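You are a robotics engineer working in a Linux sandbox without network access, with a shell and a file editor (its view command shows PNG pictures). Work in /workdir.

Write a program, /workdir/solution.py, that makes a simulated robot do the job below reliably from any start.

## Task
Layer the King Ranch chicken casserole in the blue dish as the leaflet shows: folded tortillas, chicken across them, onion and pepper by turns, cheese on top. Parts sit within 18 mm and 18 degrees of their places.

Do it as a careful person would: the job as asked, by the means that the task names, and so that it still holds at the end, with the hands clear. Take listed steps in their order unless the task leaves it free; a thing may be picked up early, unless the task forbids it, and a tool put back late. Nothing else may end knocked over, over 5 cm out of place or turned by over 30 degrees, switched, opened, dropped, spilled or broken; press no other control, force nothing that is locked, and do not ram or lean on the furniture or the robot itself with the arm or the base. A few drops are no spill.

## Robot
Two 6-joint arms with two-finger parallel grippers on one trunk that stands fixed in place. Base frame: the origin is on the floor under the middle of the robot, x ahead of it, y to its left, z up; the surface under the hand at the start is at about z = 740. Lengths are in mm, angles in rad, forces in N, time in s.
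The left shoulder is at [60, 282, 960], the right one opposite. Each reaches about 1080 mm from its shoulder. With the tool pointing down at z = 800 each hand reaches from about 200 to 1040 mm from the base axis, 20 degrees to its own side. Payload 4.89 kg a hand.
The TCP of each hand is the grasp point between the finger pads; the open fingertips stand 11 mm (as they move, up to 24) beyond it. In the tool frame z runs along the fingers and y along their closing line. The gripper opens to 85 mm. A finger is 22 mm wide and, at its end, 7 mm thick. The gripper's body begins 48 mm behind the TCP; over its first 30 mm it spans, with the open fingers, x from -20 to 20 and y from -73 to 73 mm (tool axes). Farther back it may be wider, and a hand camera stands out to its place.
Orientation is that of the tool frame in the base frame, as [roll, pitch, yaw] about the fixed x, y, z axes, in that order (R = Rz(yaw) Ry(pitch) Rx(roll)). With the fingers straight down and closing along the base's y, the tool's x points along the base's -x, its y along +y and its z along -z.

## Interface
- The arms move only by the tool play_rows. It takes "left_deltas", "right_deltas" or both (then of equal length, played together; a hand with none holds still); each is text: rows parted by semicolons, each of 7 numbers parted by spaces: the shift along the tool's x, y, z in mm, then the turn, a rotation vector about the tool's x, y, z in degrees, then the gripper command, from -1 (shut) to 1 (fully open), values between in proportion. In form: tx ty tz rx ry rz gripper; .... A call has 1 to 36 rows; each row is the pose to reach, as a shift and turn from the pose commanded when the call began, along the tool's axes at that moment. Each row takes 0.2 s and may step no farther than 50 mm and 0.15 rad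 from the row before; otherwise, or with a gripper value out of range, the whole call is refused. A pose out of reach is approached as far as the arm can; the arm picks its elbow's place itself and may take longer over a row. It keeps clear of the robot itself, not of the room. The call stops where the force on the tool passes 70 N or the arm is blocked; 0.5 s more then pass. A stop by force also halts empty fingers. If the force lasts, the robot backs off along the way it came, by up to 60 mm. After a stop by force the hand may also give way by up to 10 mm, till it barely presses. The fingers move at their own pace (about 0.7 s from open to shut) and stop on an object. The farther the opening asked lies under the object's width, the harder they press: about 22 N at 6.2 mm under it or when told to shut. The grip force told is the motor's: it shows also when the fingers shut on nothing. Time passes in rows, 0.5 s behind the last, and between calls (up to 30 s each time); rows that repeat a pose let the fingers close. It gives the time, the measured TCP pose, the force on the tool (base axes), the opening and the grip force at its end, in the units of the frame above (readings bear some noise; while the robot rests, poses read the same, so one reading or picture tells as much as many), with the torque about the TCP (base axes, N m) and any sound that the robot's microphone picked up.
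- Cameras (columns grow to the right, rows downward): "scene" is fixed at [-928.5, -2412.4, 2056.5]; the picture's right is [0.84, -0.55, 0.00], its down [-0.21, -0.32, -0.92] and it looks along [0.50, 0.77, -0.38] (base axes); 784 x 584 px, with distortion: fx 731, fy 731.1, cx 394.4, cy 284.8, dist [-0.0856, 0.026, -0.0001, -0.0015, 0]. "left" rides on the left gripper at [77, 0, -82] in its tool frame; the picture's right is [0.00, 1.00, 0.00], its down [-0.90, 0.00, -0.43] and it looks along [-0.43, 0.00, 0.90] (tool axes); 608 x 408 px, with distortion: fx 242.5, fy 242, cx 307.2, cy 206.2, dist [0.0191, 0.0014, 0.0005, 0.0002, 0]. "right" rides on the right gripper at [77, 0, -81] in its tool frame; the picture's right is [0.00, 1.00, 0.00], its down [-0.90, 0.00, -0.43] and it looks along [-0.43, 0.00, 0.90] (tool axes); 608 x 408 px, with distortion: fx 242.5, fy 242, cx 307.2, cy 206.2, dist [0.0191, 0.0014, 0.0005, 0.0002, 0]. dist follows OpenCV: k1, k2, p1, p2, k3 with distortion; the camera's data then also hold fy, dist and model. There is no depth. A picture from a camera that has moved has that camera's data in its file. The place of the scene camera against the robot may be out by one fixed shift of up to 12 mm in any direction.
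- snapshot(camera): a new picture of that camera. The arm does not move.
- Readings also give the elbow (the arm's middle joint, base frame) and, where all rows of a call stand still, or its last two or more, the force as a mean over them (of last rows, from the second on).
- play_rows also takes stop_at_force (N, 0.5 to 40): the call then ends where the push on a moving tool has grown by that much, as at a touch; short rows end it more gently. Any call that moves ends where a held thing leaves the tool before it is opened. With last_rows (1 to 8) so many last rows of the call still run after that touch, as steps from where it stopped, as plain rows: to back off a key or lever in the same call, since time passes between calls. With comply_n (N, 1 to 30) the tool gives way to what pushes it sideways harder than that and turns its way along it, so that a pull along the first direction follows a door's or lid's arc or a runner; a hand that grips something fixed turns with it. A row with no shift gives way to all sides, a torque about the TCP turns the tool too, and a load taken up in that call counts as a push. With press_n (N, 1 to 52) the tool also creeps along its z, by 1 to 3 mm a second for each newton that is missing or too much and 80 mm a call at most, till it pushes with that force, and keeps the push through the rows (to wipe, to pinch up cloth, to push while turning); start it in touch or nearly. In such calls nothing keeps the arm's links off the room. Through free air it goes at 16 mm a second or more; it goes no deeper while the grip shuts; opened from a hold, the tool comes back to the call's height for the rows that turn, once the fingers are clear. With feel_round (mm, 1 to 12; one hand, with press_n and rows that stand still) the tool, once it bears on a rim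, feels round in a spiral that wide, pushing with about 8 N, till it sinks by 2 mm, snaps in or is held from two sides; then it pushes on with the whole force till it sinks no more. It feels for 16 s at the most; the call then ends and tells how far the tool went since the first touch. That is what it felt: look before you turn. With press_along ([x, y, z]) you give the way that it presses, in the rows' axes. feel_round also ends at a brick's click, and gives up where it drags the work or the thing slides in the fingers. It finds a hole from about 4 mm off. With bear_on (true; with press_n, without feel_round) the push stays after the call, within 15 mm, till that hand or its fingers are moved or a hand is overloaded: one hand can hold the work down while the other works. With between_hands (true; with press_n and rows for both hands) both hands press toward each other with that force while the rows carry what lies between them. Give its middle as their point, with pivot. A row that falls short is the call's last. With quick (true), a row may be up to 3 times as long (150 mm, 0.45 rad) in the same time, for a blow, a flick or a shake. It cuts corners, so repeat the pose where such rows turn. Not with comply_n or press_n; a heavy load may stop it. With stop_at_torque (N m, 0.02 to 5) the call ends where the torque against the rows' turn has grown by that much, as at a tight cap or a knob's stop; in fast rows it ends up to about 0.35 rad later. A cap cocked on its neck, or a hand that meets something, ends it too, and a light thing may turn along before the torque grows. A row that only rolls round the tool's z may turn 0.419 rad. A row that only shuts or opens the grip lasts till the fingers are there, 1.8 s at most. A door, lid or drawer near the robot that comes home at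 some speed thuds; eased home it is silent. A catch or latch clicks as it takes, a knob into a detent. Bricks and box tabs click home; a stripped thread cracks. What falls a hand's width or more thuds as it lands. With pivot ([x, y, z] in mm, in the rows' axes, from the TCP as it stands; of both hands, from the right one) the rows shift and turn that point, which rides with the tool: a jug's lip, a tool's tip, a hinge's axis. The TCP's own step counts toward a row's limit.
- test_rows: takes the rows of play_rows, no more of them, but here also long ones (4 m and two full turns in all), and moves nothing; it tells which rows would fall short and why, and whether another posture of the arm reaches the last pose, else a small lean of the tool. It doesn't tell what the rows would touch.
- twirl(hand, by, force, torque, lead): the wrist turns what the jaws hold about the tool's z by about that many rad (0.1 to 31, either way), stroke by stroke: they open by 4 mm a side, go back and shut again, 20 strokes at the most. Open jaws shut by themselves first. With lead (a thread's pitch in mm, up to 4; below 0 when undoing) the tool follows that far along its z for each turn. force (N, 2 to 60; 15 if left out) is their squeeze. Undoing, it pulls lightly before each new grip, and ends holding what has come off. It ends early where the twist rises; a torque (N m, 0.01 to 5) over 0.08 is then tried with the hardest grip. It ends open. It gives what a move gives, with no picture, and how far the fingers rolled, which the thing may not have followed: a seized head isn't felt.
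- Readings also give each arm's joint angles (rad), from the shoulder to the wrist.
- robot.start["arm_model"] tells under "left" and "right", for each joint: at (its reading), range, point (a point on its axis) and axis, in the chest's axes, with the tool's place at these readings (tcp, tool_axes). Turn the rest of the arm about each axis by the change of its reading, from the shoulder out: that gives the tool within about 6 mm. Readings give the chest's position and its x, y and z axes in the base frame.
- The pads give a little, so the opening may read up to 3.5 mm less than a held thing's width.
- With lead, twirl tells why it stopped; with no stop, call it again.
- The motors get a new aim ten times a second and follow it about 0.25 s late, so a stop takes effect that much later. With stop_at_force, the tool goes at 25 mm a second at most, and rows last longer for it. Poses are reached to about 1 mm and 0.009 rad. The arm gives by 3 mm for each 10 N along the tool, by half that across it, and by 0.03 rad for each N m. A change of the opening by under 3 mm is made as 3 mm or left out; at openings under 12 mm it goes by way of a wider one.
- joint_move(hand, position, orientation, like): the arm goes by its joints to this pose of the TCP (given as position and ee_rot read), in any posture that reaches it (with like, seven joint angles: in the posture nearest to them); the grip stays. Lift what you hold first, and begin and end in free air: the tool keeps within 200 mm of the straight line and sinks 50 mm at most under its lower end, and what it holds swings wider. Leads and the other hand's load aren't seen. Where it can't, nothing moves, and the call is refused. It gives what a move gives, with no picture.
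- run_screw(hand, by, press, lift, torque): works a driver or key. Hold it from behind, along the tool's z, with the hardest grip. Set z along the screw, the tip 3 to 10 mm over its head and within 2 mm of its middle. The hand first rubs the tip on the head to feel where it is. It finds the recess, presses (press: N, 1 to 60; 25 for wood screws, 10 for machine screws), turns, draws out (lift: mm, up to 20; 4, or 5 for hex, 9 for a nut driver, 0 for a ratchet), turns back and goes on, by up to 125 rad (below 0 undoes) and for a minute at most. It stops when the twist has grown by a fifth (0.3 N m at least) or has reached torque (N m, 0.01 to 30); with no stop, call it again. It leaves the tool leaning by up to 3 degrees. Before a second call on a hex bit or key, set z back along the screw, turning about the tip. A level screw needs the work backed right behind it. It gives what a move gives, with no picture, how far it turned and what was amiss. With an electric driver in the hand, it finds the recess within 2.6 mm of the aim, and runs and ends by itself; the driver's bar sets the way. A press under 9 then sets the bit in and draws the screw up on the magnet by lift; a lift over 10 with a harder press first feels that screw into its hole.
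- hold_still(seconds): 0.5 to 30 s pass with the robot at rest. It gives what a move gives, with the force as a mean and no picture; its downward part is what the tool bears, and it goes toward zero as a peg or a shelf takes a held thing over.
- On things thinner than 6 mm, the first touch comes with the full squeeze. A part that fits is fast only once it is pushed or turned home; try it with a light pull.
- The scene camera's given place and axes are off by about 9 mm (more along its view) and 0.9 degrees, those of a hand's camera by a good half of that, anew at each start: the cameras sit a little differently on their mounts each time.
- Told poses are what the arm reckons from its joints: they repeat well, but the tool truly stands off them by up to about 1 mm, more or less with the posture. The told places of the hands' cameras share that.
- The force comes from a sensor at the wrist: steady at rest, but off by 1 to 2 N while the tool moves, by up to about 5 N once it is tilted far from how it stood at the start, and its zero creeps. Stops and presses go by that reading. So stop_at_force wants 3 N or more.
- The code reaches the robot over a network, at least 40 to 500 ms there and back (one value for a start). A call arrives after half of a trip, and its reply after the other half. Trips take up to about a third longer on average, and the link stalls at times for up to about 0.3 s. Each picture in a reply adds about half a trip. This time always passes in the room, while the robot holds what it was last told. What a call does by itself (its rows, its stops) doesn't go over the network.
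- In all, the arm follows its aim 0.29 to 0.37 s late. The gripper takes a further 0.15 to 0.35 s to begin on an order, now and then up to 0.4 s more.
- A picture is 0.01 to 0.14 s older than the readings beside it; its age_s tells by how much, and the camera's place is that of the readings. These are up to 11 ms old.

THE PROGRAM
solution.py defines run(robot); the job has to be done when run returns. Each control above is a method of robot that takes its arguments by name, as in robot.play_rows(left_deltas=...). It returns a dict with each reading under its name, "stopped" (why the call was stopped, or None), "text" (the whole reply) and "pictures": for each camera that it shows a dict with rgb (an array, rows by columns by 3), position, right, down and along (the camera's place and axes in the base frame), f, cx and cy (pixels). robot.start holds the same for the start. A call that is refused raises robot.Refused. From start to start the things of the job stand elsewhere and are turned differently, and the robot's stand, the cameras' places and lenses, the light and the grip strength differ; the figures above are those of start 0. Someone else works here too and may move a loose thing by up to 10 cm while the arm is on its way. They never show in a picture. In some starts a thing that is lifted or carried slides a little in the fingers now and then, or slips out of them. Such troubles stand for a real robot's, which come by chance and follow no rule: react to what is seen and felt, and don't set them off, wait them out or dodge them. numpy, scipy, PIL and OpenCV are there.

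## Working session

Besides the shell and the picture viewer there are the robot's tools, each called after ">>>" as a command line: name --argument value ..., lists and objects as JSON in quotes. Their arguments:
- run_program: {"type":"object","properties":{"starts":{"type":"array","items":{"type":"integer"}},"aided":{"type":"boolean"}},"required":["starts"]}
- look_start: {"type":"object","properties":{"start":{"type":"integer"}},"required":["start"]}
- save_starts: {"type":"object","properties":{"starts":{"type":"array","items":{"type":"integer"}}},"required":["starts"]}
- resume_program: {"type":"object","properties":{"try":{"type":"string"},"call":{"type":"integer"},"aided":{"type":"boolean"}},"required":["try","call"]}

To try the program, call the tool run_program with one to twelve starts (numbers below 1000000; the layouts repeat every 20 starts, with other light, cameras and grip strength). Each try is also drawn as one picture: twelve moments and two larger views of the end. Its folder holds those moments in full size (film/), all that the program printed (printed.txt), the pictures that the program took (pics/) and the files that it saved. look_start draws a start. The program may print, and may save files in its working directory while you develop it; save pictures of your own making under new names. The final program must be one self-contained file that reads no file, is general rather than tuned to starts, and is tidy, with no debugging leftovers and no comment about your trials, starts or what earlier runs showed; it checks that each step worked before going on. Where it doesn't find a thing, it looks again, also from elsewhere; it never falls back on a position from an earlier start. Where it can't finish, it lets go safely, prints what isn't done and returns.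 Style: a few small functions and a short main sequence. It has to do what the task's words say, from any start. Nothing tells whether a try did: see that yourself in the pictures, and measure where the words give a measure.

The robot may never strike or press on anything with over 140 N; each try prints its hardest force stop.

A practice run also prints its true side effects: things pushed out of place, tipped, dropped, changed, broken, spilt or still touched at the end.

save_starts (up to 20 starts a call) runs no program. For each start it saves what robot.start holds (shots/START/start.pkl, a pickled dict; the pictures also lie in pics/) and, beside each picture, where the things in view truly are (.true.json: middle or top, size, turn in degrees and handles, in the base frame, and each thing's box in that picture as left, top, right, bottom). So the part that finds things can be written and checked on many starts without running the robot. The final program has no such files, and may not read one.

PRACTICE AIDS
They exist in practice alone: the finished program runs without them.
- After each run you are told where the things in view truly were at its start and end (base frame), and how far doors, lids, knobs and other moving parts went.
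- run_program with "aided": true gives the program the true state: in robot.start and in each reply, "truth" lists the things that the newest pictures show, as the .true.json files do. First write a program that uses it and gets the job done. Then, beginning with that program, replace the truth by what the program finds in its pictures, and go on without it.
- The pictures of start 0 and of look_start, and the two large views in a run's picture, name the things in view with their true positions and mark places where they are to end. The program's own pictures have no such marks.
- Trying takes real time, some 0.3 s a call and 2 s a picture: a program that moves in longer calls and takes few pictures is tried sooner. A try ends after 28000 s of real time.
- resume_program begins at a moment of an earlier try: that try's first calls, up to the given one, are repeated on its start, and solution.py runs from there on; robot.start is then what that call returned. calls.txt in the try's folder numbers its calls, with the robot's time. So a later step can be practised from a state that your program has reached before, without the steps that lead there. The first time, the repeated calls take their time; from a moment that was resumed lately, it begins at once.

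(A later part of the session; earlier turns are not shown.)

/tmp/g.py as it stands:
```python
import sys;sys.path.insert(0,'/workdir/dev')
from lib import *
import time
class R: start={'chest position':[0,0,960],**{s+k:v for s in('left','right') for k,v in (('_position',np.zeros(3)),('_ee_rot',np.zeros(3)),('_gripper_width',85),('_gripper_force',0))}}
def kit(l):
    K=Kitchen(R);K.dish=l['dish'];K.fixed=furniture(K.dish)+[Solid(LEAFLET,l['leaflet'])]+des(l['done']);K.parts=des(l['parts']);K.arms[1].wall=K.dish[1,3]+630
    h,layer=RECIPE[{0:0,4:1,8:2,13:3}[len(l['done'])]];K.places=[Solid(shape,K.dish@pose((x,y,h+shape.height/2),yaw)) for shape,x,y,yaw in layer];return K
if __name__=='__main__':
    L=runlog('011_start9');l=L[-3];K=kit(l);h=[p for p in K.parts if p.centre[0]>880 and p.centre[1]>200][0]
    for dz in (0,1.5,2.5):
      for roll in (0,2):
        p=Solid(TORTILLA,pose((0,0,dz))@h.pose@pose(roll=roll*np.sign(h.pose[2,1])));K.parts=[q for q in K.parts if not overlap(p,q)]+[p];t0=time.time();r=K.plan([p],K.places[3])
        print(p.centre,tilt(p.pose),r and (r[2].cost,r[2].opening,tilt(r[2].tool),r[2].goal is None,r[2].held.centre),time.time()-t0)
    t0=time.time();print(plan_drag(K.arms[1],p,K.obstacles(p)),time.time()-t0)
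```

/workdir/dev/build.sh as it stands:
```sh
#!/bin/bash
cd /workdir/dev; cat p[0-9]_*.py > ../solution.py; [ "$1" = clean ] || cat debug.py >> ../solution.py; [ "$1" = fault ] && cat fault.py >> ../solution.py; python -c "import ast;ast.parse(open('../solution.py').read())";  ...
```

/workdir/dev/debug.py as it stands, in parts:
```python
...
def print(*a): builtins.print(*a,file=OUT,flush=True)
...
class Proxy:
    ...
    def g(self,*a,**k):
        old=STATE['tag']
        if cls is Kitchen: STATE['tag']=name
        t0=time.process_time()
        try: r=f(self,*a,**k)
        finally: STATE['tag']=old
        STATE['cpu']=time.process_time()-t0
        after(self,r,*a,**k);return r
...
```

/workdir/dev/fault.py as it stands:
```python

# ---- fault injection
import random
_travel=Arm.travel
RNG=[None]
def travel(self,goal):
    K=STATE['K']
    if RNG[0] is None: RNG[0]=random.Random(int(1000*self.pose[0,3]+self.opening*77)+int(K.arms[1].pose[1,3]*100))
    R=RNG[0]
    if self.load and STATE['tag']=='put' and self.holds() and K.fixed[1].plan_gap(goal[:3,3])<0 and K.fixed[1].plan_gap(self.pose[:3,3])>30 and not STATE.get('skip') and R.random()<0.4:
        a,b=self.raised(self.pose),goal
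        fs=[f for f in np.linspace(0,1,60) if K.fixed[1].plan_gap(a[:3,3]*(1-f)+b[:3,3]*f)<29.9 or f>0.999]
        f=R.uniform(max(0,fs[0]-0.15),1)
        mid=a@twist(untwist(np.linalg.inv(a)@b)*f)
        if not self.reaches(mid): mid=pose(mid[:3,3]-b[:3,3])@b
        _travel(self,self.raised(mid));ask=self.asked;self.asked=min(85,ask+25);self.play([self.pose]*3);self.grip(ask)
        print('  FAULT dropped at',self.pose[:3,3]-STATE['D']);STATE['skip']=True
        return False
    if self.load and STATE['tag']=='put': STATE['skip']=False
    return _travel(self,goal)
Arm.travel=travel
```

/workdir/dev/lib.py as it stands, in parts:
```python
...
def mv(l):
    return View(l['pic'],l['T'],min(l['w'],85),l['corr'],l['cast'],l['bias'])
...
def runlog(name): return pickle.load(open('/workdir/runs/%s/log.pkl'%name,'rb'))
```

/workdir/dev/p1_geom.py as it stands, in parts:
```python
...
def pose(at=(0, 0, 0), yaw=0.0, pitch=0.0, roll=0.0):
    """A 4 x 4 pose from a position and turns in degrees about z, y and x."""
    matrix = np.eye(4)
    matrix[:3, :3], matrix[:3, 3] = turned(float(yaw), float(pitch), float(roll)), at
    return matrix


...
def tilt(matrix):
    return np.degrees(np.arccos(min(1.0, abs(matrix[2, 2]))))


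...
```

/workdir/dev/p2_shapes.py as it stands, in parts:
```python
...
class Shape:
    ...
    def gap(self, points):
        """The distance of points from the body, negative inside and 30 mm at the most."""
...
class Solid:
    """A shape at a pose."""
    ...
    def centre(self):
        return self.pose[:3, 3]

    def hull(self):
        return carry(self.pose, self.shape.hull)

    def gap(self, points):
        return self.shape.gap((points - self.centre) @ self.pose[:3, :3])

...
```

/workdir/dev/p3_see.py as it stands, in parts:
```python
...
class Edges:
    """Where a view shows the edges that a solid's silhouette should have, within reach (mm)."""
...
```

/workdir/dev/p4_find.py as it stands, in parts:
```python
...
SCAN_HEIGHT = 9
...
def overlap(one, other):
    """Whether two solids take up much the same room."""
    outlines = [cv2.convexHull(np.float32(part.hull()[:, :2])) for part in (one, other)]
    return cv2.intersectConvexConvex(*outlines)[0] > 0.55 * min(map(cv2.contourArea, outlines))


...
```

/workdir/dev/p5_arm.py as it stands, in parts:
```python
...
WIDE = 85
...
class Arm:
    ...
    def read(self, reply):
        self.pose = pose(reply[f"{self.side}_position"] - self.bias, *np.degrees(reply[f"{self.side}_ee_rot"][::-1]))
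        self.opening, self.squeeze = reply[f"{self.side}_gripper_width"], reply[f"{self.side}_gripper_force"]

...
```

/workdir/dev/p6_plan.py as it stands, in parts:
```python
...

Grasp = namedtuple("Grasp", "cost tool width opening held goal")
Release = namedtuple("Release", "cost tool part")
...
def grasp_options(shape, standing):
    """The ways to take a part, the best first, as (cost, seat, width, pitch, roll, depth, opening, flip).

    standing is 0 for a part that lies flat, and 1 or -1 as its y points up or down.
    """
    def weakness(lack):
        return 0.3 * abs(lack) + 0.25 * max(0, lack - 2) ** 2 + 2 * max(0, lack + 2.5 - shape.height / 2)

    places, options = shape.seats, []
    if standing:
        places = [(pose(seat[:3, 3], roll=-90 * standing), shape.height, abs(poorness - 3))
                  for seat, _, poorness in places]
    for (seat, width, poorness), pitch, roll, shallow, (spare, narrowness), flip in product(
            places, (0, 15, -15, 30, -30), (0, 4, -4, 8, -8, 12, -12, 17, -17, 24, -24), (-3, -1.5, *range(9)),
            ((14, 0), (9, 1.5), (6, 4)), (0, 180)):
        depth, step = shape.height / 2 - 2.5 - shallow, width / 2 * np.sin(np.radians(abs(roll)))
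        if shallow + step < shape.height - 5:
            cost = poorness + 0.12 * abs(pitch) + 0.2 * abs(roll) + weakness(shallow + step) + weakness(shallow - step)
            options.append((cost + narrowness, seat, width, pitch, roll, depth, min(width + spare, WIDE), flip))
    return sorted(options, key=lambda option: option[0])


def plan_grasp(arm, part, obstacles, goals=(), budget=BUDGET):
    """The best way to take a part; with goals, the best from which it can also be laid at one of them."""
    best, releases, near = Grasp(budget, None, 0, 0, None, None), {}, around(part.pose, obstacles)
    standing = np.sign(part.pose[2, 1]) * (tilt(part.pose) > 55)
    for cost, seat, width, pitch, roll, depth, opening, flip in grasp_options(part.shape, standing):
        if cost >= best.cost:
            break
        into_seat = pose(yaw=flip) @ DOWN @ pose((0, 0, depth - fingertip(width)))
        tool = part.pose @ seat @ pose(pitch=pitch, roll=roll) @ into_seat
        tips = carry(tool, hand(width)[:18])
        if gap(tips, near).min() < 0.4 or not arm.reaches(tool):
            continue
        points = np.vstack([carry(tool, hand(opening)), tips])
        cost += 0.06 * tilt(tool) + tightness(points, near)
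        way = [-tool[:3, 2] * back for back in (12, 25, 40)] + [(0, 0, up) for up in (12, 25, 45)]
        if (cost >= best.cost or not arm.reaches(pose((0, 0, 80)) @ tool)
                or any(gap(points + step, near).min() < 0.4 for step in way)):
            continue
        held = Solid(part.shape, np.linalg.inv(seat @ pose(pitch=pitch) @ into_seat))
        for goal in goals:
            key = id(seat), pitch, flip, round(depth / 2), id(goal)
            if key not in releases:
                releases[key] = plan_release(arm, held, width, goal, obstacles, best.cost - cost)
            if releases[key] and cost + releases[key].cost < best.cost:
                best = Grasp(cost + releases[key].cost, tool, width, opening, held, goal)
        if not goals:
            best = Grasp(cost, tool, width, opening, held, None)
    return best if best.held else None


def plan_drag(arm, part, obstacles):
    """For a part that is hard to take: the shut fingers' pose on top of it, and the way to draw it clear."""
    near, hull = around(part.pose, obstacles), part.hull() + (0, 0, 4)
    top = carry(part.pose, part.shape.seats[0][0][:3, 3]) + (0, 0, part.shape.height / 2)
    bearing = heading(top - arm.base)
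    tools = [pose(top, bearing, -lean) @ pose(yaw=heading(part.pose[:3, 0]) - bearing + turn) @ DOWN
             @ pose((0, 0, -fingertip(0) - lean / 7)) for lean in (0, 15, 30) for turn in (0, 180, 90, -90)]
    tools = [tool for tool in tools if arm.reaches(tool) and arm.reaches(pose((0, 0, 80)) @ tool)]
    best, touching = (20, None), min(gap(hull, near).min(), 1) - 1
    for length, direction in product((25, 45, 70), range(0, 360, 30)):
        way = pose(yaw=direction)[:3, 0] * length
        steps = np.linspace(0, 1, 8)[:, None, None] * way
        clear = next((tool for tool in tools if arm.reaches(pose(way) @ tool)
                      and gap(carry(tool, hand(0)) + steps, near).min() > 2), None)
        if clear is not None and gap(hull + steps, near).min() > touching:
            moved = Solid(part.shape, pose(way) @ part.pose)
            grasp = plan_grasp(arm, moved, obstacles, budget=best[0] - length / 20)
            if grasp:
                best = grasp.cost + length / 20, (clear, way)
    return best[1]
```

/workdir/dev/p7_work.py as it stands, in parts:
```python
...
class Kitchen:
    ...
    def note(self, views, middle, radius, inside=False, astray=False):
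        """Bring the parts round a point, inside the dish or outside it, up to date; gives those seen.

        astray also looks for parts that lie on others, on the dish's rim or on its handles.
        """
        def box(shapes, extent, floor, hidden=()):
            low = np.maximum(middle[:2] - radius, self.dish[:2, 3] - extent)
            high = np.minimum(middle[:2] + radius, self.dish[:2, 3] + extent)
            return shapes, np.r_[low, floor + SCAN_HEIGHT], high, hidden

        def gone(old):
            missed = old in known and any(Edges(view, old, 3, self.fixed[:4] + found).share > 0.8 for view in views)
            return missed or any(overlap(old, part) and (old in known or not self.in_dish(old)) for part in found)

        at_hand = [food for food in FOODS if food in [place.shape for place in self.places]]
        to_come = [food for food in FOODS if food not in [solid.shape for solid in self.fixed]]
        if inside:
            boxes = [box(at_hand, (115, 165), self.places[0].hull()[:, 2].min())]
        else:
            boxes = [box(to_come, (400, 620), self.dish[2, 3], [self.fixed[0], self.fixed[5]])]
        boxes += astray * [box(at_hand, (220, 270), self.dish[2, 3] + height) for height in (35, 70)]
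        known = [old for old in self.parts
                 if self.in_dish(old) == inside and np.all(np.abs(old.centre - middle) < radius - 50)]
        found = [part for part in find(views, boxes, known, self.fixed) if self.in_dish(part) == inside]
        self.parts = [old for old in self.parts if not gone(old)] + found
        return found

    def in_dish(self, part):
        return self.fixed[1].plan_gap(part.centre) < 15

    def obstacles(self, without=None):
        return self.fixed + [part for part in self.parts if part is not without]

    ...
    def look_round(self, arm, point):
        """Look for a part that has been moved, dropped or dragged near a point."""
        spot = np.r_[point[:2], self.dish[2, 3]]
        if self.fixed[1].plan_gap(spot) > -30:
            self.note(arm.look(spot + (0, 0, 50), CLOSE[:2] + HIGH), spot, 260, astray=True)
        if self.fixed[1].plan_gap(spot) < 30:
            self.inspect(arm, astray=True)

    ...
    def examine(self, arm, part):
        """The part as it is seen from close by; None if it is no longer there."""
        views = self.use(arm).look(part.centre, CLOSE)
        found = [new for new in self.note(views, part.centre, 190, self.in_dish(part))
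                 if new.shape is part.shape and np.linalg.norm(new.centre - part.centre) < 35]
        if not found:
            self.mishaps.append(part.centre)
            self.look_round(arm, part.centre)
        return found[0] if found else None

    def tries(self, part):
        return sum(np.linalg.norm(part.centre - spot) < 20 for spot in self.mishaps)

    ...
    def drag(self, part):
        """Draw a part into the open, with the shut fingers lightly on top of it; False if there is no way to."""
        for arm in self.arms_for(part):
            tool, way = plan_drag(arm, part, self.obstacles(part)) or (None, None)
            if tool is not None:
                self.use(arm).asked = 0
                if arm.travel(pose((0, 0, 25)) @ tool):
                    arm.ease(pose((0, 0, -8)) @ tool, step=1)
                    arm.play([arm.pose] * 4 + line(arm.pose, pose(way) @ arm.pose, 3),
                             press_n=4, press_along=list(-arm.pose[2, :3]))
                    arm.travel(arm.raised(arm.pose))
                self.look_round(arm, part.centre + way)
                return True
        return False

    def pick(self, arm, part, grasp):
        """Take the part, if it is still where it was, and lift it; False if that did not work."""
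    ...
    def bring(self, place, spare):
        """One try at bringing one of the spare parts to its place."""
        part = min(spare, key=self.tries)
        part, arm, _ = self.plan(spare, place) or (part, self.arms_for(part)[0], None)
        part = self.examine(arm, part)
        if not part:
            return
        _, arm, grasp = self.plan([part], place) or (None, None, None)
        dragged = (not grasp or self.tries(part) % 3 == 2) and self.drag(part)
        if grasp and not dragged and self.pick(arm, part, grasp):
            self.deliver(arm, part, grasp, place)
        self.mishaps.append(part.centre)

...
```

```bash
cd /workdir/runs; for s in 9 13; do grep -vE "^  (seen|truth)|ASTRAY" 013_start$s/log.txt | cut -c1-190; done
```

```text
dish [630.9 -29.9 754.    0.    0.   -0.1] bias [-1.8 -0.4  0. ] leaflet [1022.4  -30.4  850.4] parts 16 [4, 4, 3, 1, 1, 3] cpu 37
#37 t=114 examine tortilla@[267.6 351.6 753.6] y90 t19 0.96 err [ 1.5  0.7 -1.4] tilt 22
   dragplan (np.float64(8.537736462515939e-07), array([25.,  0.,  0.]))
   STOP 40 drag stopped in row 14 (left hand): the force on the tool changed by as muc [897.5, 321.2, 787.2] [0.7, 0.3, 1.3] 0.0 16.7
     row ['stop_at_force'] [897.5, 321.2, 787.2] [0.7, 0.3, 1.3] stopped in row 14 (left hand): the force on the tool changed by as much as was asked; the commanded pose now lies on the row'
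     row [] [897.7, 321.1, 788.2] [0.1, 0.1, 0.0] None
   ease short 11.4
     row ['press_n', 'press_along'] [921.8, 320.8, 777.2] [-0.7, 0.7, 3.4] None
  DRAG tortilla@[267.6 351.6 753.6] y90 t19 cpu 3
  now tortilla@[282.5 351.1 748.4] y90 t8 moved [15.  -0.6 -5.2]
#54 t=156 examine tortilla@[282.1 351.3 748.5] y90 t8 0.94 err [0.  0.4 1.5] tilt 0
   dragplan (np.float64(0.0), array([25.,  0.,  0.]))
   STOP 57 drag stopped in row 19 (left hand): the force on the tool changed by as muc [911.3, 321.1, 777.4] [0.6, 0.5, 1.9] 0.0 11.6
     row ['stop_at_force'] [911.3, 321.1, 777.4] [0.6, 0.5, 1.9] stopped in row 19 (left hand): the force on the tool changed by as much as was asked; the commanded pose now lies on the row'
     row [] [911.3, 321.2, 778.5] [0.4, 0.4, 0.5] None
   ease short 6.8
     row ['press_n', 'press_along'] [935.9, 321.4, 777.3] [-0.7, -0.1, 3.0] None
  DRAG tortilla@[282.1 351.3 748.5] y90 t8 cpu 2
  now tortilla@[308.  351.3 746.8] y90 t0 moved [25.9 -0.  -1.7]
#71 t=198 examine tortilla@[-15.6 224.8 761.1] y-0 t1 0.93 err [ 0.3 -0.2  0.1] tilt 0
   dragplan (np.float64(8.537736462515939e-07), array([-70.,   0.,   0.]))
   STOP 74 drag stopped in row 17 (left hand): the force on the tool changed by as muc [613.6, 194.6, 791.5] [0.4, 0.2, 2.0] 0.0 10.9
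     row ['stop_at_force'] [613.6, 194.6, 791.5] [0.4, 0.2, 2.0] stopped in row 17 (left hand): the force on the tool changed by as much as was asked; the commanded pose now lies on the row'
     row [] [613.7, 194.8, 792.6] [0.4, 0.3, 0.4] None
   ease short 8.3
     row ['press_n', 'press_along'] [544.5, 194.3, 791.4] [2.0, 0.3, 5.0] None
  DRAG tortilla@[-15.6 224.8 761.1] y-0 t1 cpu 6
  now tortilla@[-15.6 224.8 761.1] y-0 t1 moved [0. 0. 0.]
#88 t=241 examine tortilla@[-15.5 304.8 760.6] y-0 t1 0.94 err [ 0.4 -0.1 -0.4] tilt 0
   dragplan (np.float64(0.0), array([25.,  0.,  0.]))
   STOP 91 drag stopped in row 15 (left hand): the force on the tool changed by as muc [613.4, 274.6, 791.5] [0.8, -0.1, 1.4] 0.0 11.5
     row ['stop_at_force'] [613.4, 274.6, 791.5] [0.8, -0.1, 1.4] stopped in row 15 (left hand): the force on the tool changed by as much as was asked; the commanded pose now lies on the row
     row [] [613.5, 274.8, 792.5] [0.4, 0.0, 0.6] None
   ease short 8.6
     row ['press_n', 'press_along'] [639.5, 274.7, 791.3] [-0.9, 0.6, 3.0] None
  DRAG tortilla@[-15.5 304.8 760.6] y-0 t1 cpu 14
  now tortilla@[ 10.5 304.6 761.1] y-0 t0 moved [26.1 -0.2  0.4]
#112 t=305 examine chicken@[ 109.6 -256.1  762.3] y90 t0 1.00 err [ 0.5 -0.1 -0.7] tilt 0
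   dragplan (np.float64(0.0), array([25.,  0.,  0.]))
   STOP 115 drag stopped in row 16 (right hand): the force on the tool changed by as mu [741.0, -286.2, 795.8] [-0.6, 0.1, 1.2] 0.0 15.2
     row ['stop_at_force'] [741.0, -286.2, 795.8] [-0.6, 0.1, 1.2] stopped in row 16 (right hand): the force on the tool changed by as much as was asked; the commanded pose now lies on the r
     row [] [741.1, -286.3, 796.6] [-0.3, 0.0, 0.2] None
   ease short 9.1
     row ['press_n', 'press_along'] [766.1, -285.9, 795.3] [-2.3, 0.8, 5.0] None
  DRAG chicken@[ 109.6 -256.1  762.3] y90 t0 cpu 4
  now chicken@[ 109.6 -256.1  762.3] y90 t0 moved [0. 0. 0.]
#129 t=348 examine onion@[ 261.5 -400.8  753.7] y75 t24 0.99 err [ 0.4  0.3 -2.3] tilt 25
   dragplan (np.float64(0.0), array([ -0., -25.,   0.]))
   STOP 132 drag stopped in row 11 (right hand): the force on the tool changed by as mu [892.8, -431.4, 790.5] [0.5, 0.2, 0.8] 0.0 16.2
     row ['stop_at_force'] [892.8, -431.4, 790.5] [0.5, 0.2, 0.8] stopped in row 11 (right hand): the force on the tool changed by as much as was asked; the commanded pose now lies on the ro
     row [] [892.9, -431.3, 791.6] [-0.3, 0.3, -0.2] None
   ease short 14.7
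     row ['press_n', 'press_along'] [892.8, -455.5, 788.0] [0.3, 1.4, 2.9] None
  DRAG onion@[ 261.5 -400.8  753.7] y75 t24 cpu 4
  now onion@[ 262.7 -424.5  752.4] y69 t19 moved [  1.2 -23.7  -1.3]
#147 t=394 examine green pepper@[-78.9 434.3 751.8] y-158 t90 1.00 err [ 1.   0.4 -0.2] tilt 90
   dragplan (np.float64(0.0), array([-21.7,  12.5,   0. ]))
   STOP 150 drag stopped in row 16 (left hand): the force on the tool changed by as muc [550.4, 403.5, 773.4] [0.3, 0.2, 1.4] 0.0 11.0
     row ['stop_at_force'] [550.4, 403.5, 773.4] [0.3, 0.2, 1.4] stopped in row 16 (left hand): the force on the tool changed by as much as was asked; the commanded pose now lies on the row'
     row [] [550.1, 403.5, 774.4] [0.6, 0.2, 0.0] None
   ease short 7.4
     row ['press_n', 'press_along'] [529.7, 415.9, 773.1] [2.4, -0.8, 4.7] None
  DRAG green pepper@[-78.9 434.3 751.8] y-158 t90 cpu 3
  now green pepper@[-101.   446.7  750.8] y-159 t90 moved [-22.1  12.4  -1. ]
#164 t=433 examine red pepper@[148.1 422.3 755.9] y-76 t13 0.96 err [ 0.9  0.4 -2.1] tilt 14
   dragplan (np.float64(0.0), array([-21.7,  12.5,   0. ]))
   STOP 167 drag stopped in row 12 (left hand): the force on the tool changed by as muc [769.7, 390.0, 792.0] [1.0, 0.3, 1.8] 0.0 11.4
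     row ['stop_at_force'] [769.7, 390.0, 792.0] [1.0, 0.3, 1.8] stopped in row 12 (left hand): the force on the tool changed by as much as was asked; the commanded pose now lies on the row'
     row [] [769.5, 389.8, 793.1] [0.5, 0.1, 0.3] None
   ease short 13.7
     row ['press_n', 'press_along'] [748.0, 403.0, 785.5] [0.6, -0.2, -0.1] None
  DRAG red pepper@[148.1 422.3 755.9] y-76 t13 cpu 3
  now red pepper@[146.  428.7 755.2] y-77 t13 moved [-2.1  6.4 -0.6]
#182 t=480 examine cheese@[ 204.5 -107.8  757.6] y90 t0 1.00 err [ 0.4  0.2 -1.4] tilt 0
   dragplan (np.float64(0.0), array([ 21.7, -12.5,   0. ]))
   STOP 185 drag stopped in row 14 (right hand): the force on the tool changed by as mu [835.2, -138.2, 787.9] [0.9, 0.5, 0.6] 0.0 11.4
     row ['stop_at_force'] [835.2, -138.2, 787.9] [0.9, 0.5, 0.6] stopped in row 14 (right hand): the force on the tool changed by as much as was asked; the commanded pose now lies on the ro
     row [] [835.2, -138.1, 788.8] [0.8, 0.3, -0.1] None
   ease short 9.9
     row ['press_n', 'press_along'] [856.5, -150.1, 788.0] [-1.2, 1.1, 3.9] None
  DRAG cheese@[ 204.5 -107.8  757.6] y90 t0 cpu 13
  now cheese@[ 226.3 -119.9  758.5] y90 t0 moved [ 21.9 -12.    0.8]
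RESULT worst 501 ['tortilla 155 0 0', 'tortilla 332 0 0', 'tortilla 211 0 0', 'tortilla 271 0 0', 'chicken 307 70 0', 'chicken 292 70 0', 'chicken 195 70 0', 'chicken 170 70 0', 'onion 500 6
END t=545 cpu=106
dish [630.   20.8 754.    0.    0.   -0.1] bias [-0.   0.4  0. ] leaflet [1020.3   54.5  848.1] parts 16 [4, 4, 3, 1, 1, 3] cpu 42
#37 t=112 examine tortilla@[266.6 351.  753.1] y90 t19 0.97 err [ 0.6  0.8 -1.9] tilt 22
   dragplan (np.float64(0.0), array([12.5, 21.7,  0. ]))
   STOP 40 drag stopped in row 15 (left hand): the force on the tool changed by as muc [897.1, 372.7, 786.3] [0.7, -0.2, 0.7] 0.0 15.4
     row ['stop_at_force'] [897.1, 372.7, 786.3] [0.7, -0.2, 0.7] stopped in row 15 (left hand): the force on the tool changed by as much as was asked; the commanded pose now lies on the row
     row [] [897.0, 372.6, 787.1] [0.0, -0.4, -0.5] None
   ease short 10.7
     row ['press_n', 'press_along'] [909.2, 394.0, 777.2] [0.0, -0.1, -0.1] None
  DRAG tortilla@[266.6 351.  753.1] y90 t19 cpu 3
  now tortilla@[279.3 359.7 747. ] y90 t4 moved [12.8  8.7 -6.1]
#54 t=154 examine tortilla@[279.  359.7 747. ] y90 t4 0.95 err [-1.   0.4  0. ] tilt 0
   dragplan (np.float64(0.0), array([25.,  0.,  0.]))
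   STOP 57 drag stopped in row 16 (left hand): the force on the tool changed by as muc [909.4, 381.2, 776.3] [-0.5, -0.6, 0.7] 0.0 22.8
     row ['stop_at_force'] [909.4, 381.2, 776.3] [-0.5, -0.6, 0.7] stopped in row 16 (left hand): the force on the tool changed by as much as was asked; the commanded pose now lies on the ro
     row [] [909.2, 381.3, 777.5] [-0.4, -0.5, -0.2] None
   ease short 7.3
     row ['press_n', 'press_along'] [934.3, 381.6, 775.9] [-1.3, 0.2, 4.9] None
  DRAG tortilla@[279.  359.7 747. ] y90 t4 cpu 2
  now tortilla@[279.  359.7 747. ] y90 t4 moved [0. 0. 0.]
#71 t=194 examine tortilla@[-15.7 304.  760.8] y0 t1 0.93 err [-0.7 -0.2 -0.2] tilt 0
   dragplan (np.float64(0.0), array([25.,  0.,  0.]))
   STOP 74 drag stopped in row 15 (left hand): the force on the tool changed by as muc [613.9, 325.0, 791.0] [-0.2, 0.0, 1.0] 0.0 18.8
     row ['stop_at_force'] [613.9, 325.0, 791.0] [-0.2, 0.0, 1.0] stopped in row 15 (left hand): the force on the tool changed by as much as was asked; the commanded pose now lies on the row
     row [] [614.0, 325.3, 791.7] [0.0, -0.2, -0.1] None
   ease short 7.7
     row ['press_n', 'press_along'] [639.2, 325.0, 790.3] [-2.3, -0.6, 3.6] None
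  DRAG tortilla@[-15.7 304.  760.8] y0 t1 cpu 21
  now tortilla@[  9.5 303.7 761.1] y0 t0 moved [25.2 -0.3  0.3]
#94 t=260 examine tortilla@[-15.6 224.1 760.9] y0 t1 0.94 err [-0.6 -0.1 -0.1] tilt 0
   dragplan (np.float64(0.0), array([-70.,   0.,   0.]))
   STOP 97 drag stopped in row 16 (left hand): the force on the tool changed by as muc [614.6, 245.4, 790.8] [-0.6, 0.0, 1.2] 0.0 18.6
     row ['stop_at_force'] [614.6, 245.4, 790.8] [-0.6, 0.0, 1.2] stopped in row 16 (left hand): the force on the tool changed by as much as was asked; the commanded pose now lies on the row
     row [] [614.7, 245.5, 791.7] [-0.4, 0.1, -0.2] None
   ease short 7.6
     row ['press_n', 'press_along'] [545.6, 245.6, 790.5] [1.1, 0.0, 2.5] None
  DRAG tortilla@[-15.6 224.1 760.9] y0 t1 cpu 7
  now tortilla@[-15.6 224.1 760.9] y0 t1 moved [0. 0. 0.]
#112 t=309 examine chicken@[ 110.2 -256.1  762.8] y90 t0 1.00 err [ 0.2  0.7 -0.2] tilt 0
   dragplan (np.float64(8.537736462515939e-07), array([12.5, 21.7,  0. ]))
   STOP 115 drag stopped in row 14 (right hand): the force on the tool changed by as mu [740.2, -235.3, 796.4] [0.1, -0.2, 1.0] 0.0 18.7
     row ['stop_at_force'] [740.2, -235.3, 796.4] [0.1, -0.2, 1.0] stopped in row 14 (right hand): the force on the tool changed by as much as was asked; the commanded pose now lies on the r
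     row [] [740.2, -235.1, 797.4] [0.2, 0.0, 0.0] None
   ease short 9.4
     row ['press_n', 'press_along'] [752.8, -214.3, 796.1] [-0.5, -1.3, 3.8] None
  DRAG chicken@[ 110.2 -256.1  762.8] y90 t0 cpu 5
  now chicken@[ 122.5 -235.5  762.8] y90 t0 moved [12.3 20.6  0.1]
#129 t=352 examine onion@[ -86.9 -418.3  755.5] y-25 t26 1.01 err [ 0.1  0.5 -2.5] tilt 28
   dragplan (np.float64(0.0), array([ 21.7, -12.5,   0. ]))
   STOP 132 drag stopped in row 9 (right hand): the force on the tool changed by as muc [543.6, -397.8, 793.0] [0.6, 0.0, 0.5] 0.0 23.5
     row ['stop_at_force'] [543.6, -397.8, 793.0] [0.6, 0.0, 0.5] stopped in row 9 (right hand): the force on the tool changed by as much as was asked; the commanded pose now lies on the row
     row [] [543.4, -397.8, 793.9] [0.1, 0.0, 0.1] None
   ease short 15.1
     row ['press_n', 'press_along'] [564.8, -410.0, 789.1] [-0.8, 0.3, 2.1] None
  DRAG onion@[ -86.9 -418.3  755.5] y-25 t26 cpu 3
  now onion@[ -67.  -435.3  751.6] y-27 t16 moved [ 19.8 -17.   -3.9]
#147 t=393 examine green pepper@[  9.9 431.3 750.5] y169 t89 0.97 err [-0.1  0.1 -1.5] tilt 90
   dragplan (np.float64(0.0), array([-21.7,  12.5,   0. ]))
   STOP 150 drag stopped in row 15 (left hand): the force on the tool changed by as muc [640.5, 452.7, 772.5] [0.3, 0.0, 0.2] 0.0 22.5
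     row ['stop_at_force'] [640.5, 452.7, 772.5] [0.3, 0.0, 0.2] stopped in row 15 (left hand): the force on the tool changed by as much as was asked; the commanded pose now lies on the row'
     row [] [640.5, 452.6, 773.7] [0.7, -0.4, 0.2] None
   ease short 8.0
     row ['press_n', 'press_along'] [618.7, 465.5, 772.5] [1.6, -0.8, 2.3] None
  DRAG green pepper@[  9.9 431.3 750.5] y169 t89 cpu 13
  now green pepper@[-11.4 444.2 750.6] y169 t89 moved [-21.3  12.9   0.1]
#170 t=461 examine red pepper@[114.1 384.7 759.5] y-14 t0 0.98 err [-0.9  0.4 -1.5] tilt 0
   dragplan (np.float64(8.537736462515939e-07), array([ 21.7, -12.5,   0. ]))
   STOP 173 drag stopped in row 16 (left hand): the force on the tool changed by as muc [742.2, 398.0, 790.6] [0.7, 0.4, 0.8] 0.0 18.9
     row ['stop_at_force'] [742.2, 398.0, 790.6] [0.7, 0.4, 0.8] stopped in row 16 (left hand): the force on the tool changed by as much as was asked; the commanded pose now lies on the row'
     row [] [742.2, 398.0, 792.0] [0.7, 0.5, 0.2] None
   ease short 9.2
     row ['press_n', 'press_along'] [763.4, 385.5, 790.6] [-0.5, 1.0, 3.3] None
  DRAG red pepper@[114.1 384.7 759.5] y-14 t0 cpu 3
  now red pepper@[128.  374.4 759.5] y-21 t0 moved [ 14.  -10.2  -0. ]
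#187 t=499 examine cheese@[161.5  13.3 758.4] y97 t0 0.98 err [-0.5  1.1 -0.6] tilt 0
   dragplan (np.float64(1.2074182697257333e-06), array([25.,  0.,  0.]))
   STOP 190 drag stopped in row 17 (left hand): the force on the tool changed by as muc [791.6, 34.3, 786.7] [0.6, 0.0, 1.0] 0.0 22.5
     row ['stop_at_force'] [791.6, 34.3, 786.7] [0.6, 0.0, 1.0] stopped in row 17 (left hand): the force on the tool changed by as much as was asked; the commanded pose now lies on the row's
     row [] [791.8, 34.5, 787.6] [0.5, -0.1, -0.2] None
   ease short 8.0
     row ['press_n', 'press_along'] [816.3, 34.4, 786.9] [-1.2, 0.5, 4.1] None
  DRAG cheese@[161.5  13.3 758.4] y97 t0 cpu 13
  now cheese@[185.3  13.6 758.7] y96 t0 moved [23.8  0.3  0.3]
RESULT worst 494 ['tortilla 154 0 0', 'tortilla 331 0 0', 'tortilla 210 0 0', 'tortilla 270 0 0', 'chicken 311 0 0', 'chicken 297 77 0', 'chicken 196 0 0', 'chicken 179 77 0', 'onion 494 50 
END t=563 cpu=132
```

```bash
cd /workdir/dev; python - <<'E'
def sub(f,a,b):
    s=open(f).read(); assert s.count(a)==1,(f,a,s.count(a)); open(f,'w').write(s.replace(a,b))
sub('p6_plan.py','"cost tool width opening held goal"','"cost tool width opening weak held goal"')
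sub('p6_plan.py','as (cost, seat, width, pitch, roll, depth, opening, flip).','as (cost, seat, width, pitch, roll, depth, opening, flip, weak).')
sub('p6_plan.py','''            options.append((cost + narrowness, seat, width, pitch, roll, depth, min(width + spare, WIDE), flip))
''','''            options.append((cost + narrowness, seat, width, pitch, roll, depth, min(width + spare, WIDE), flip,
                            shallow + step > shape.height / 2 - 2))
''')
sub('p6_plan.py','Grasp(budget, None, 0, 0, None, None)','Grasp(budget, *[None] * 6)')
sub('p6_plan.py','depth, opening, flip in grasp_options','depth, opening, flip, weak in grasp_options')
sub('p6_plan.py','tool, width, opening, held, goal)','tool, width, opening, weak, held, goal)')
sub('p6_plan.py','Grasp(cost, tool, width, opening, held, None)','Grasp(cost, tool, width, opening, weak, held, None)')
sub('p6_plan.py','''            if grasp:
                best = grasp.cost + length''','''            if grasp and not grasp.weak:
                best = grasp.cost + length''')
sub('p7_work.py','''                self.look_round(arm, part.centre + way)
''','''                self.mishaps.append(part.centre)
                part.pose = pose(way) @ part.pose
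                self.look_round(arm, part.centre)
''')
sub('p7_work.py','''        dragged = (not grasp or self.tries(part) % 3 == 2) and self.drag(part)
        if grasp and not dragged and self.pick(arm, part, grasp):
''','''        tries = self.tries(part)
        doubtful = not grasp or tries % 2 == 0 and (tries > 0 or grasp.weak)
        if not (doubtful and self.drag(part)) and grasp and self.pick(arm, part, grasp):
''')
sub('p7_work.py','''        def box(shapes, extent, floor, hidden=()):
            low = np.maximum(middle[:2] - radius, self.dish[:2, 3] - extent)
            high = np.minimum(middle[:2] + radius, self.dish[:2, 3] + extent)
            return shapes, np.r_[low, floor + SCAN_HEIGHT], high, hidden

        def gone(old):
            missed = old in known and any(Edges(view, old, 3, self.fixed[:4] + found).share > 0.8 for view in views)
            return missed or any(overlap(old, part) and (old in known or not self.in_dish(old)) for part in found)
''','''        def box(shapes, near, far, side, floor, hidden=()):
            low = np.maximum(middle[:2] - radius, self.dish[:2, 3] - (near, side))
            high = np.minimum(middle[:2] + radius, self.dish[:2, 3] + (far, side))
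            return shapes, np.r_[low, floor + SCAN_HEIGHT], high, hidden

        def gone(old):
            missed = old in known and any(Edges(view, old, 3, self.fixed[:4] + found).share > 0.8 for view in views)
            displaced = any(overlap(old, part) or part.gap(old.hull()).min() < -3 for part in found)
            return missed or displaced and (old in known or not self.in_dish(old))
''')
sub('p7_work.py','box(at_hand, (115, 165), self','box(at_hand, 115, 115, 165, self')
sub('p7_work.py','box(to_come, (400, 620), self','box(to_come, 330, 420, 620, self')
sub('p7_work.py','box(at_hand, (220, 270), self','box(at_hand, 220, 220, 270, self')
E
cat > /tmp/j.py <<'E'
exec(open('/tmp/g.py').read().split("if __name__")[0])
L=runlog('012_start9');l=L[-1];K=kit(l);p=max(K.parts,key=lambda p:p.centre[0]);print(p.centre)
for dx in (0,20,40):
    q=Solid(p.shape,pose((dx,0,0))@p.pose);K.parts=[z for z in K.parts if z is not p]
    t0=time.time();r=plan_drag(K.arms[1],q,K.obstacles(q));print(q.centre,r and (tilt(r[0]),r[1]),time.time()-t0)
for name in ('012_start9','012_start13','012_start5'):
  L=runlog(name)
  for i in range(len(L)-2):
    if all(L[j]['tag']=='inspect' for j in (i,i+1,i+2)) and L[i-1]['tag']!='inspect':
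        K=kit(L[i]);V=[mv(L[j]) for j in (i,i+1,i+2)];b=list(K.parts)
        K.note(V,K.dish[:3,3],280,inside=True,astray=True);K.note(V,K.dish[:3,3],280,astray=True)
        print(name,i,len(b),len(K.parts),'lost',[(p.shape.name,p.centre-K.dish[:3,3]) for p in b if not any(overlap(p,q) for q in K.parts)],'new',[(p.shape.name,p.centre-K.dish[:3,3],round(p.sure,2)) for p in K.parts if not any(overlap(p,q) for q in b)])
E
python /tmp/j.py
```

```text
[1008.8  308.8  746.5]
[1008.8  308.8  746.5] (np.float64(15.000000000000018), array([-45.,   0.,   0.])) 2.967538356781006
[1028.8  308.8  746.5] (np.float64(15.000000000000018), array([-70.,   0.,   0.])) 7.418647766113281
[1048.8  308.8  746.5] (np.float64(30.000000000000018), array([-70.,   0.,   0.])) 10.937179327011108
012_start9 40 16 16 lost [] new []
012_start13 43 16 16 lost [] new []
012_start13 60 16 16 lost [] new []
012_start5 34 18 18 lost [] new []
012_start5 164 3 3 lost [] new []
```

```bash
cd /workdir/dev; ./build.sh fault
```

```text
1240 ../solution.py
```

>>> run_program --starts '[15,17,18,19]' --aided true

```text
start 15: the program ran to its end; ended at 814 s after 369 calls; force stops 0; side effects: none; picture: runs/014_start15/film.png
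truly, at the start (base frame, mm): folded tortilla middle [565.0, 245.0, 761.0], turned -90.0 degrees; folded tortilla middle [565.0, 325.0, 761.0], turned -90.0 degrees; folded tortilla middle [735.0, 245.0, 761.0], turned -90.0 degrees; folded tortilla middle [735.0, 325.0, 761.0], turned -90.0 degrees; chicken piece middle [492.0, -264.0, 763.0], turned -179.0 degrees; chicken piece middle [610.0, -236.0, 763.0], turned -90.0 degrees; chicken piece middle [690.0, -236.0, 763.0], turned -90.0 degrees; chicken piece middle [781.0, -211.0, 763.0], turned -123.0 degrees; half onion slice middle [507.0, -379.0, 761.0], turned -47.0 degrees; half onion slice middle [642.0, -379.0, 761.0], turned -173.0 degrees; half onion slice middle [768.0, -348.0, 761.0], turned -90.0 degrees; green pepper strip middle [516.0, 435.0, 758.0], turned 17.0 degrees; red pepper strip middle [768.0, 424.0, 759.0], turned 50.0 degrees; cheese slice middle [732.0, 149.0, 759.0], turned -41.0 degrees; cheese slice middle [785.0, 34.0, 759.0], turned 32.0 degrees; cheese slice middle [739.0, -75.0, 759.0], turned -99.0 degrees
truly, at the end (base frame, mm): folded tortilla middle [580.0, -13.0, 769.0], turned -90.0 degrees; folded tortilla middle [580.0, -73.0, 769.0], turned -90.0 degrees; folded tortilla middle [581.0, 113.0, 769.0], turned -90.0 degrees; folded tortilla middle [580.0, 52.0, 769.0], turned -90.0 degrees; chicken piece middle [544.0, -41.0, 785.0], turned -90.0 degrees; chicken piece middle [545.0, 82.0, 785.0], turned -90.0 degrees; chicken piece middle [610.0, -42.0, 785.0], turned -89.0 degrees; chicken piece middle [614.0, 82.0, 785.0], turned -88.0 degrees; half onion slice middle [578.0, 20.0, 801.0], turned -90.0 degrees; half onion slice middle [579.0, 118.0, 801.0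], turned -90.0 degrees; half onion slice middle [580.0, -77.0, 801.0], turned -90.0 degrees; green pepper strip middle [580.0, 66.0, 801.0], turned -89.0 degrees; red pepper strip middle [581.0, -29.0, 801.0], turned -88.0 degrees; cheese slice middle [578.0, -68.0, 813.0], turned -90.0 degrees; cheese slice middle [579.0, 109.0, 813.0], turned 90.0 degrees; cheese slice middle [580.0, 19.0, 813.0], turned -91.0 degrees

start 17: the program ran to its end; ended at 891 s after 362 calls; force stops 0; side effects: none; picture: runs/014_start17/film.png
truly, at the start (base frame, mm): folded tortilla middle [565.0, 345.0, 761.0], turned -90.0 degrees; folded tortilla middle [565.0, 425.0, 761.0], turned -90.0 degrees; folded tortilla middle [735.0, 345.0, 761.0], turned -90.0 degrees; folded tortilla middle [769.0, 527.0, 761.0], turned -2.0 degrees; chicken piece middle [530.0, -136.0, 763.0], turned -90.0 degrees; chicken piece middle [610.0, -136.0, 763.0], turned -90.0 degrees; chicken piece middle [690.0, -136.0, 763.0], turned -90.0 degrees; chicken piece middle [770.0, -136.0, 763.0], turned -90.0 degrees; half onion slice middle [448.0, -223.0, 754.0], turned 155.0 degrees; half onion slice middle [645.0, -268.0, 761.0], turned 145.0 degrees; half onion slice middle [824.0, -265.0, 761.0], turned -104.0 degrees; green pepper strip middle [539.0, 522.0, 761.0], turned -36.0 degrees; red pepper strip middle [667.0, 521.0, 761.0], turned 153.0 degrees; cheese slice middle [796.0, 255.0, 759.0], turned 176.0 degrees; cheese slice middle [785.0, 120.0, 759.0], turned -90.0 degrees; cheese slice middle [817.0, 13.0, 759.0], turned 103.0 degrees
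truly, at the end (base frame, mm): folded tortilla middle [580.0, 88.0, 769.0], turned -90.0 degrees; folded tortilla middle [580.0, 214.0, 769.0], turned -90.0 degrees; folded tortilla middle [580.0, 152.0, 769.0], turned -90.0 degrees; folded tortilla middle [578.0, 27.0, 769.0], turned -89.0 degrees; chicken piece middle [615.0, 182.0, 785.0], turned -90.0 degrees; chicken piece middle [547.0, 182.0, 785.0], turned -90.0 degrees; chicken piece middle [546.0, 58.0, 785.0], turned -90.0 degrees; chicken piece middle [615.0, 58.0, 785.0], turned -90.0 degrees; half onion slice middle [580.0, 122.0, 801.0], turned -90.0 degrees; half onion slice middle [580.0, 23.0, 801.0], turned -89.0 degrees; half onion slice middle [581.0, 219.0, 801.0], turned -90.0 degrees; green pepper strip middle [579.0, 168.0, 801.0], turned -90.0 degrees; red pepper strip middle [578.0, 73.0, 801.0], turned -90.0 degrees; cheese slice middle [578.0, 123.0, 813.0], turned -90.0 degrees; cheese slice middle [580.0, 31.0, 813.0], turned -90.0 degrees; cheese slice middle [580.0, 207.0, 813.0], turned 90.0 degrees

start 18: the program ran to its end; ended at 847 s after 370 calls; force stops 0; side effects: none; picture: runs/014_start18/film.png
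truly, at the start (base frame, mm): folded tortilla middle [615.0, 295.0, 761.0], turned -90.0 degrees; folded tortilla middle [615.0, 375.0, 761.0], turned -90.0 degrees; folded tortilla middle [785.0, 295.0, 761.0], turned -90.0 degrees; folded tortilla middle [849.0, 464.0, 761.0], turned -128.0 degrees; chicken piece middle [580.0, -186.0, 763.0], turned -90.0 degrees; chicken piece middle [660.0, -186.0, 763.0], turned -90.0 degrees; chicken piece middle [740.0, -186.0, 763.0], turned -90.0 degrees; chicken piece middle [892.0, -208.0, 761.0], turned -166.0 degrees; half onion slice middle [502.0, -338.0, 756.0], turned -120.0 degrees; half onion slice middle [696.0, -352.0, 757.0], turned -49.0 degrees; half onion slice middle [810.0, -343.0, 760.0], turned -174.0 degrees; green pepper strip middle [566.0, 439.0, 761.0], turned -75.0 degrees; red pepper strip middle [663.0, 475.0, 761.0], turned 25.0 degrees; cheese slice middle [785.0, 184.0, 759.0], turned 90.0 degrees; cheese slice middle [795.0, 84.0, 759.0], turned 38.0 degrees; cheese slice middle [861.0, -55.0, 759.0], turned 105.0 degrees
truly, at the end (base frame, mm): folded tortilla middle [630.0, 39.0, 769.0], turned -91.0 degrees; folded tortilla middle [631.0, 164.0, 769.0], turned -91.0 degrees; folded tortilla middle [630.0, -23.0, 769.0], turned -90.0 degrees; folded tortilla middle [630.0, 103.0, 769.0], turned -90.0 degrees; chicken piece middle [665.0, 8.0, 785.0], turned -89.0 degrees; chicken piece middle [597.0, 132.0, 785.0], turned -90.0 degrees; chicken piece middle [665.0, 133.0, 785.0], turned -90.0 degrees; chicken piece middle [596.0, 8.0, 785.0], turned -88.0 degrees; half onion slice middle [631.0, 167.0, 801.0], turned -91.0 degrees; half onion slice middle [630.0, 71.0, 801.0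], turned -90.0 degrees; half onion slice middle [632.0, -26.0, 801.0], turned -89.0 degrees; green pepper strip middle [631.0, 118.0, 801.0], turned -90.0 degrees; red pepper strip middle [630.0, 23.0, 801.0], turned -93.0 degrees; cheese slice middle [630.0, 71.0, 813.0], turned 90.0 degrees; cheese slice middle [630.0, -18.0, 813.0], turned 90.0 degrees; cheese slice middle [631.0, 157.0, 813.0], turned 90.0 degrees

start 19: the program ran to its end; ended at 956 s after 382 calls; force stops 0; side effects: none; picture: runs/014_start19/film.png
truly, at the start (base frame, mm): folded tortilla middle [615.0, 195.0, 761.0], turned -90.0 degrees; folded tortilla middle [615.0, 275.0, 761.0], turned -90.0 degrees; folded tortilla middle [820.0, 173.0, 761.0], turned -100.0 degrees; folded tortilla middle [785.0, 275.0, 761.0], turned -90.0 degrees; chicken piece middle [537.0, -285.0, 763.0], turned -107.0 degrees; chicken piece middle [660.0, -286.0, 763.0], turned -90.0 degrees; chicken piece middle [740.0, -286.0, 763.0], turned -90.0 degrees; chicken piece middle [820.0, -286.0, 763.0], turned -90.0 degrees; half onion slice middle [551.0, -441.0, 761.0], turned 46.0 degrees; half onion slice middle [665.0, -413.0, 761.0], turned -166.0 degrees; half onion slice middle [793.0, -399.0, 761.0], turned 81.0 degrees; green pepper strip middle [575.0, 377.0, 761.0], turned -104.0 degrees; red pepper strip middle [759.0, 377.0, 761.0], turned -9.0 degrees; cheese slice middle [770.0, 39.0, 759.0], turned -96.0 degrees; cheese slice middle [793.0, -56.0, 759.0], turned 154.0 degrees; cheese slice middle [873.0, -165.0, 759.0], turned -95.0 degrees
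truly, at the end (base frame, mm): folded tortilla middle [631.0, -61.0, 769.0], turned -90.0 degrees; folded tortilla middle [630.0, 63.0, 769.0], turned -91.0 degrees; folded tortilla middle [631.0, 2.0, 769.0], turned -90.0 degrees; folded tortilla middle [631.0, -124.0, 769.0], turned -91.0 degrees; chicken piece middle [666.0, 31.0, 785.0], turned -91.0 degrees; chicken piece middle [665.0, -92.0, 785.0], turned -89.0 degrees; chicken piece middle [596.0, -92.0, 785.0], turned -90.0 degrees; chicken piece middle [596.0, 31.0, 785.0], turned -90.0 degrees; half onion slice middle [631.0, -29.0, 801.0], turned -89.0 degrees; half onion slice middle [632.0, -126.0, 801.0], turned -90.0 degrees; half onion slice middle [630.0, 67.0, 801.0], turned -90.0 degrees; green pepper strip middle [630.0, 17.0, 801.0], turned -90.0 degrees; red pepper strip middle [630.0, -81.0, 801.0], turned -90.0 degrees; cheese slice middle [630.0, -28.0, 813.0], turned -90.0 degrees; cheese slice middle [630.0, 59.0, 813.0], turned 90.0 degrees; cheese slice middle [631.0, -118.0, 813.0], turned -90.0 degrees
```

```bash
cd /workdir/runs; for d in 014*; do echo "== $d"; grep -E "SLID|STOP|False|GONE|SEARCH|REGRASP|> None|put None|RESULT|Trace|Error|DRAG|FAULT|Not fin|END" $d/log.txt | cut -c1-150; done
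```

```text
== 014_start15
#119 t=271 examine GONE chicken@[ 317.  -140.5  786. ] y94 t31 None None
   inhand err [-2.8  0.1  4.2] yaw 3 tilt 6 5 SLID
   inhand err [0.1 0.  7.2] yaw 0 tilt 1 0 SLID
RESULT worst 4 []
END t=814 cpu=131
== 014_start17
RESULT worst 3 []
END t=890 cpu=120
== 014_start18
  pick False last 0.20 6.4
RESULT worst 3 []
END t=847 cpu=105
== 014_start19
  pick False last 0.27 1.7
#91 t=240 examine GONE tortilla@[189.7 202.7 760.7] y-10 t1 None None
RESULT worst 4 []
END t=956 cpu=105
```

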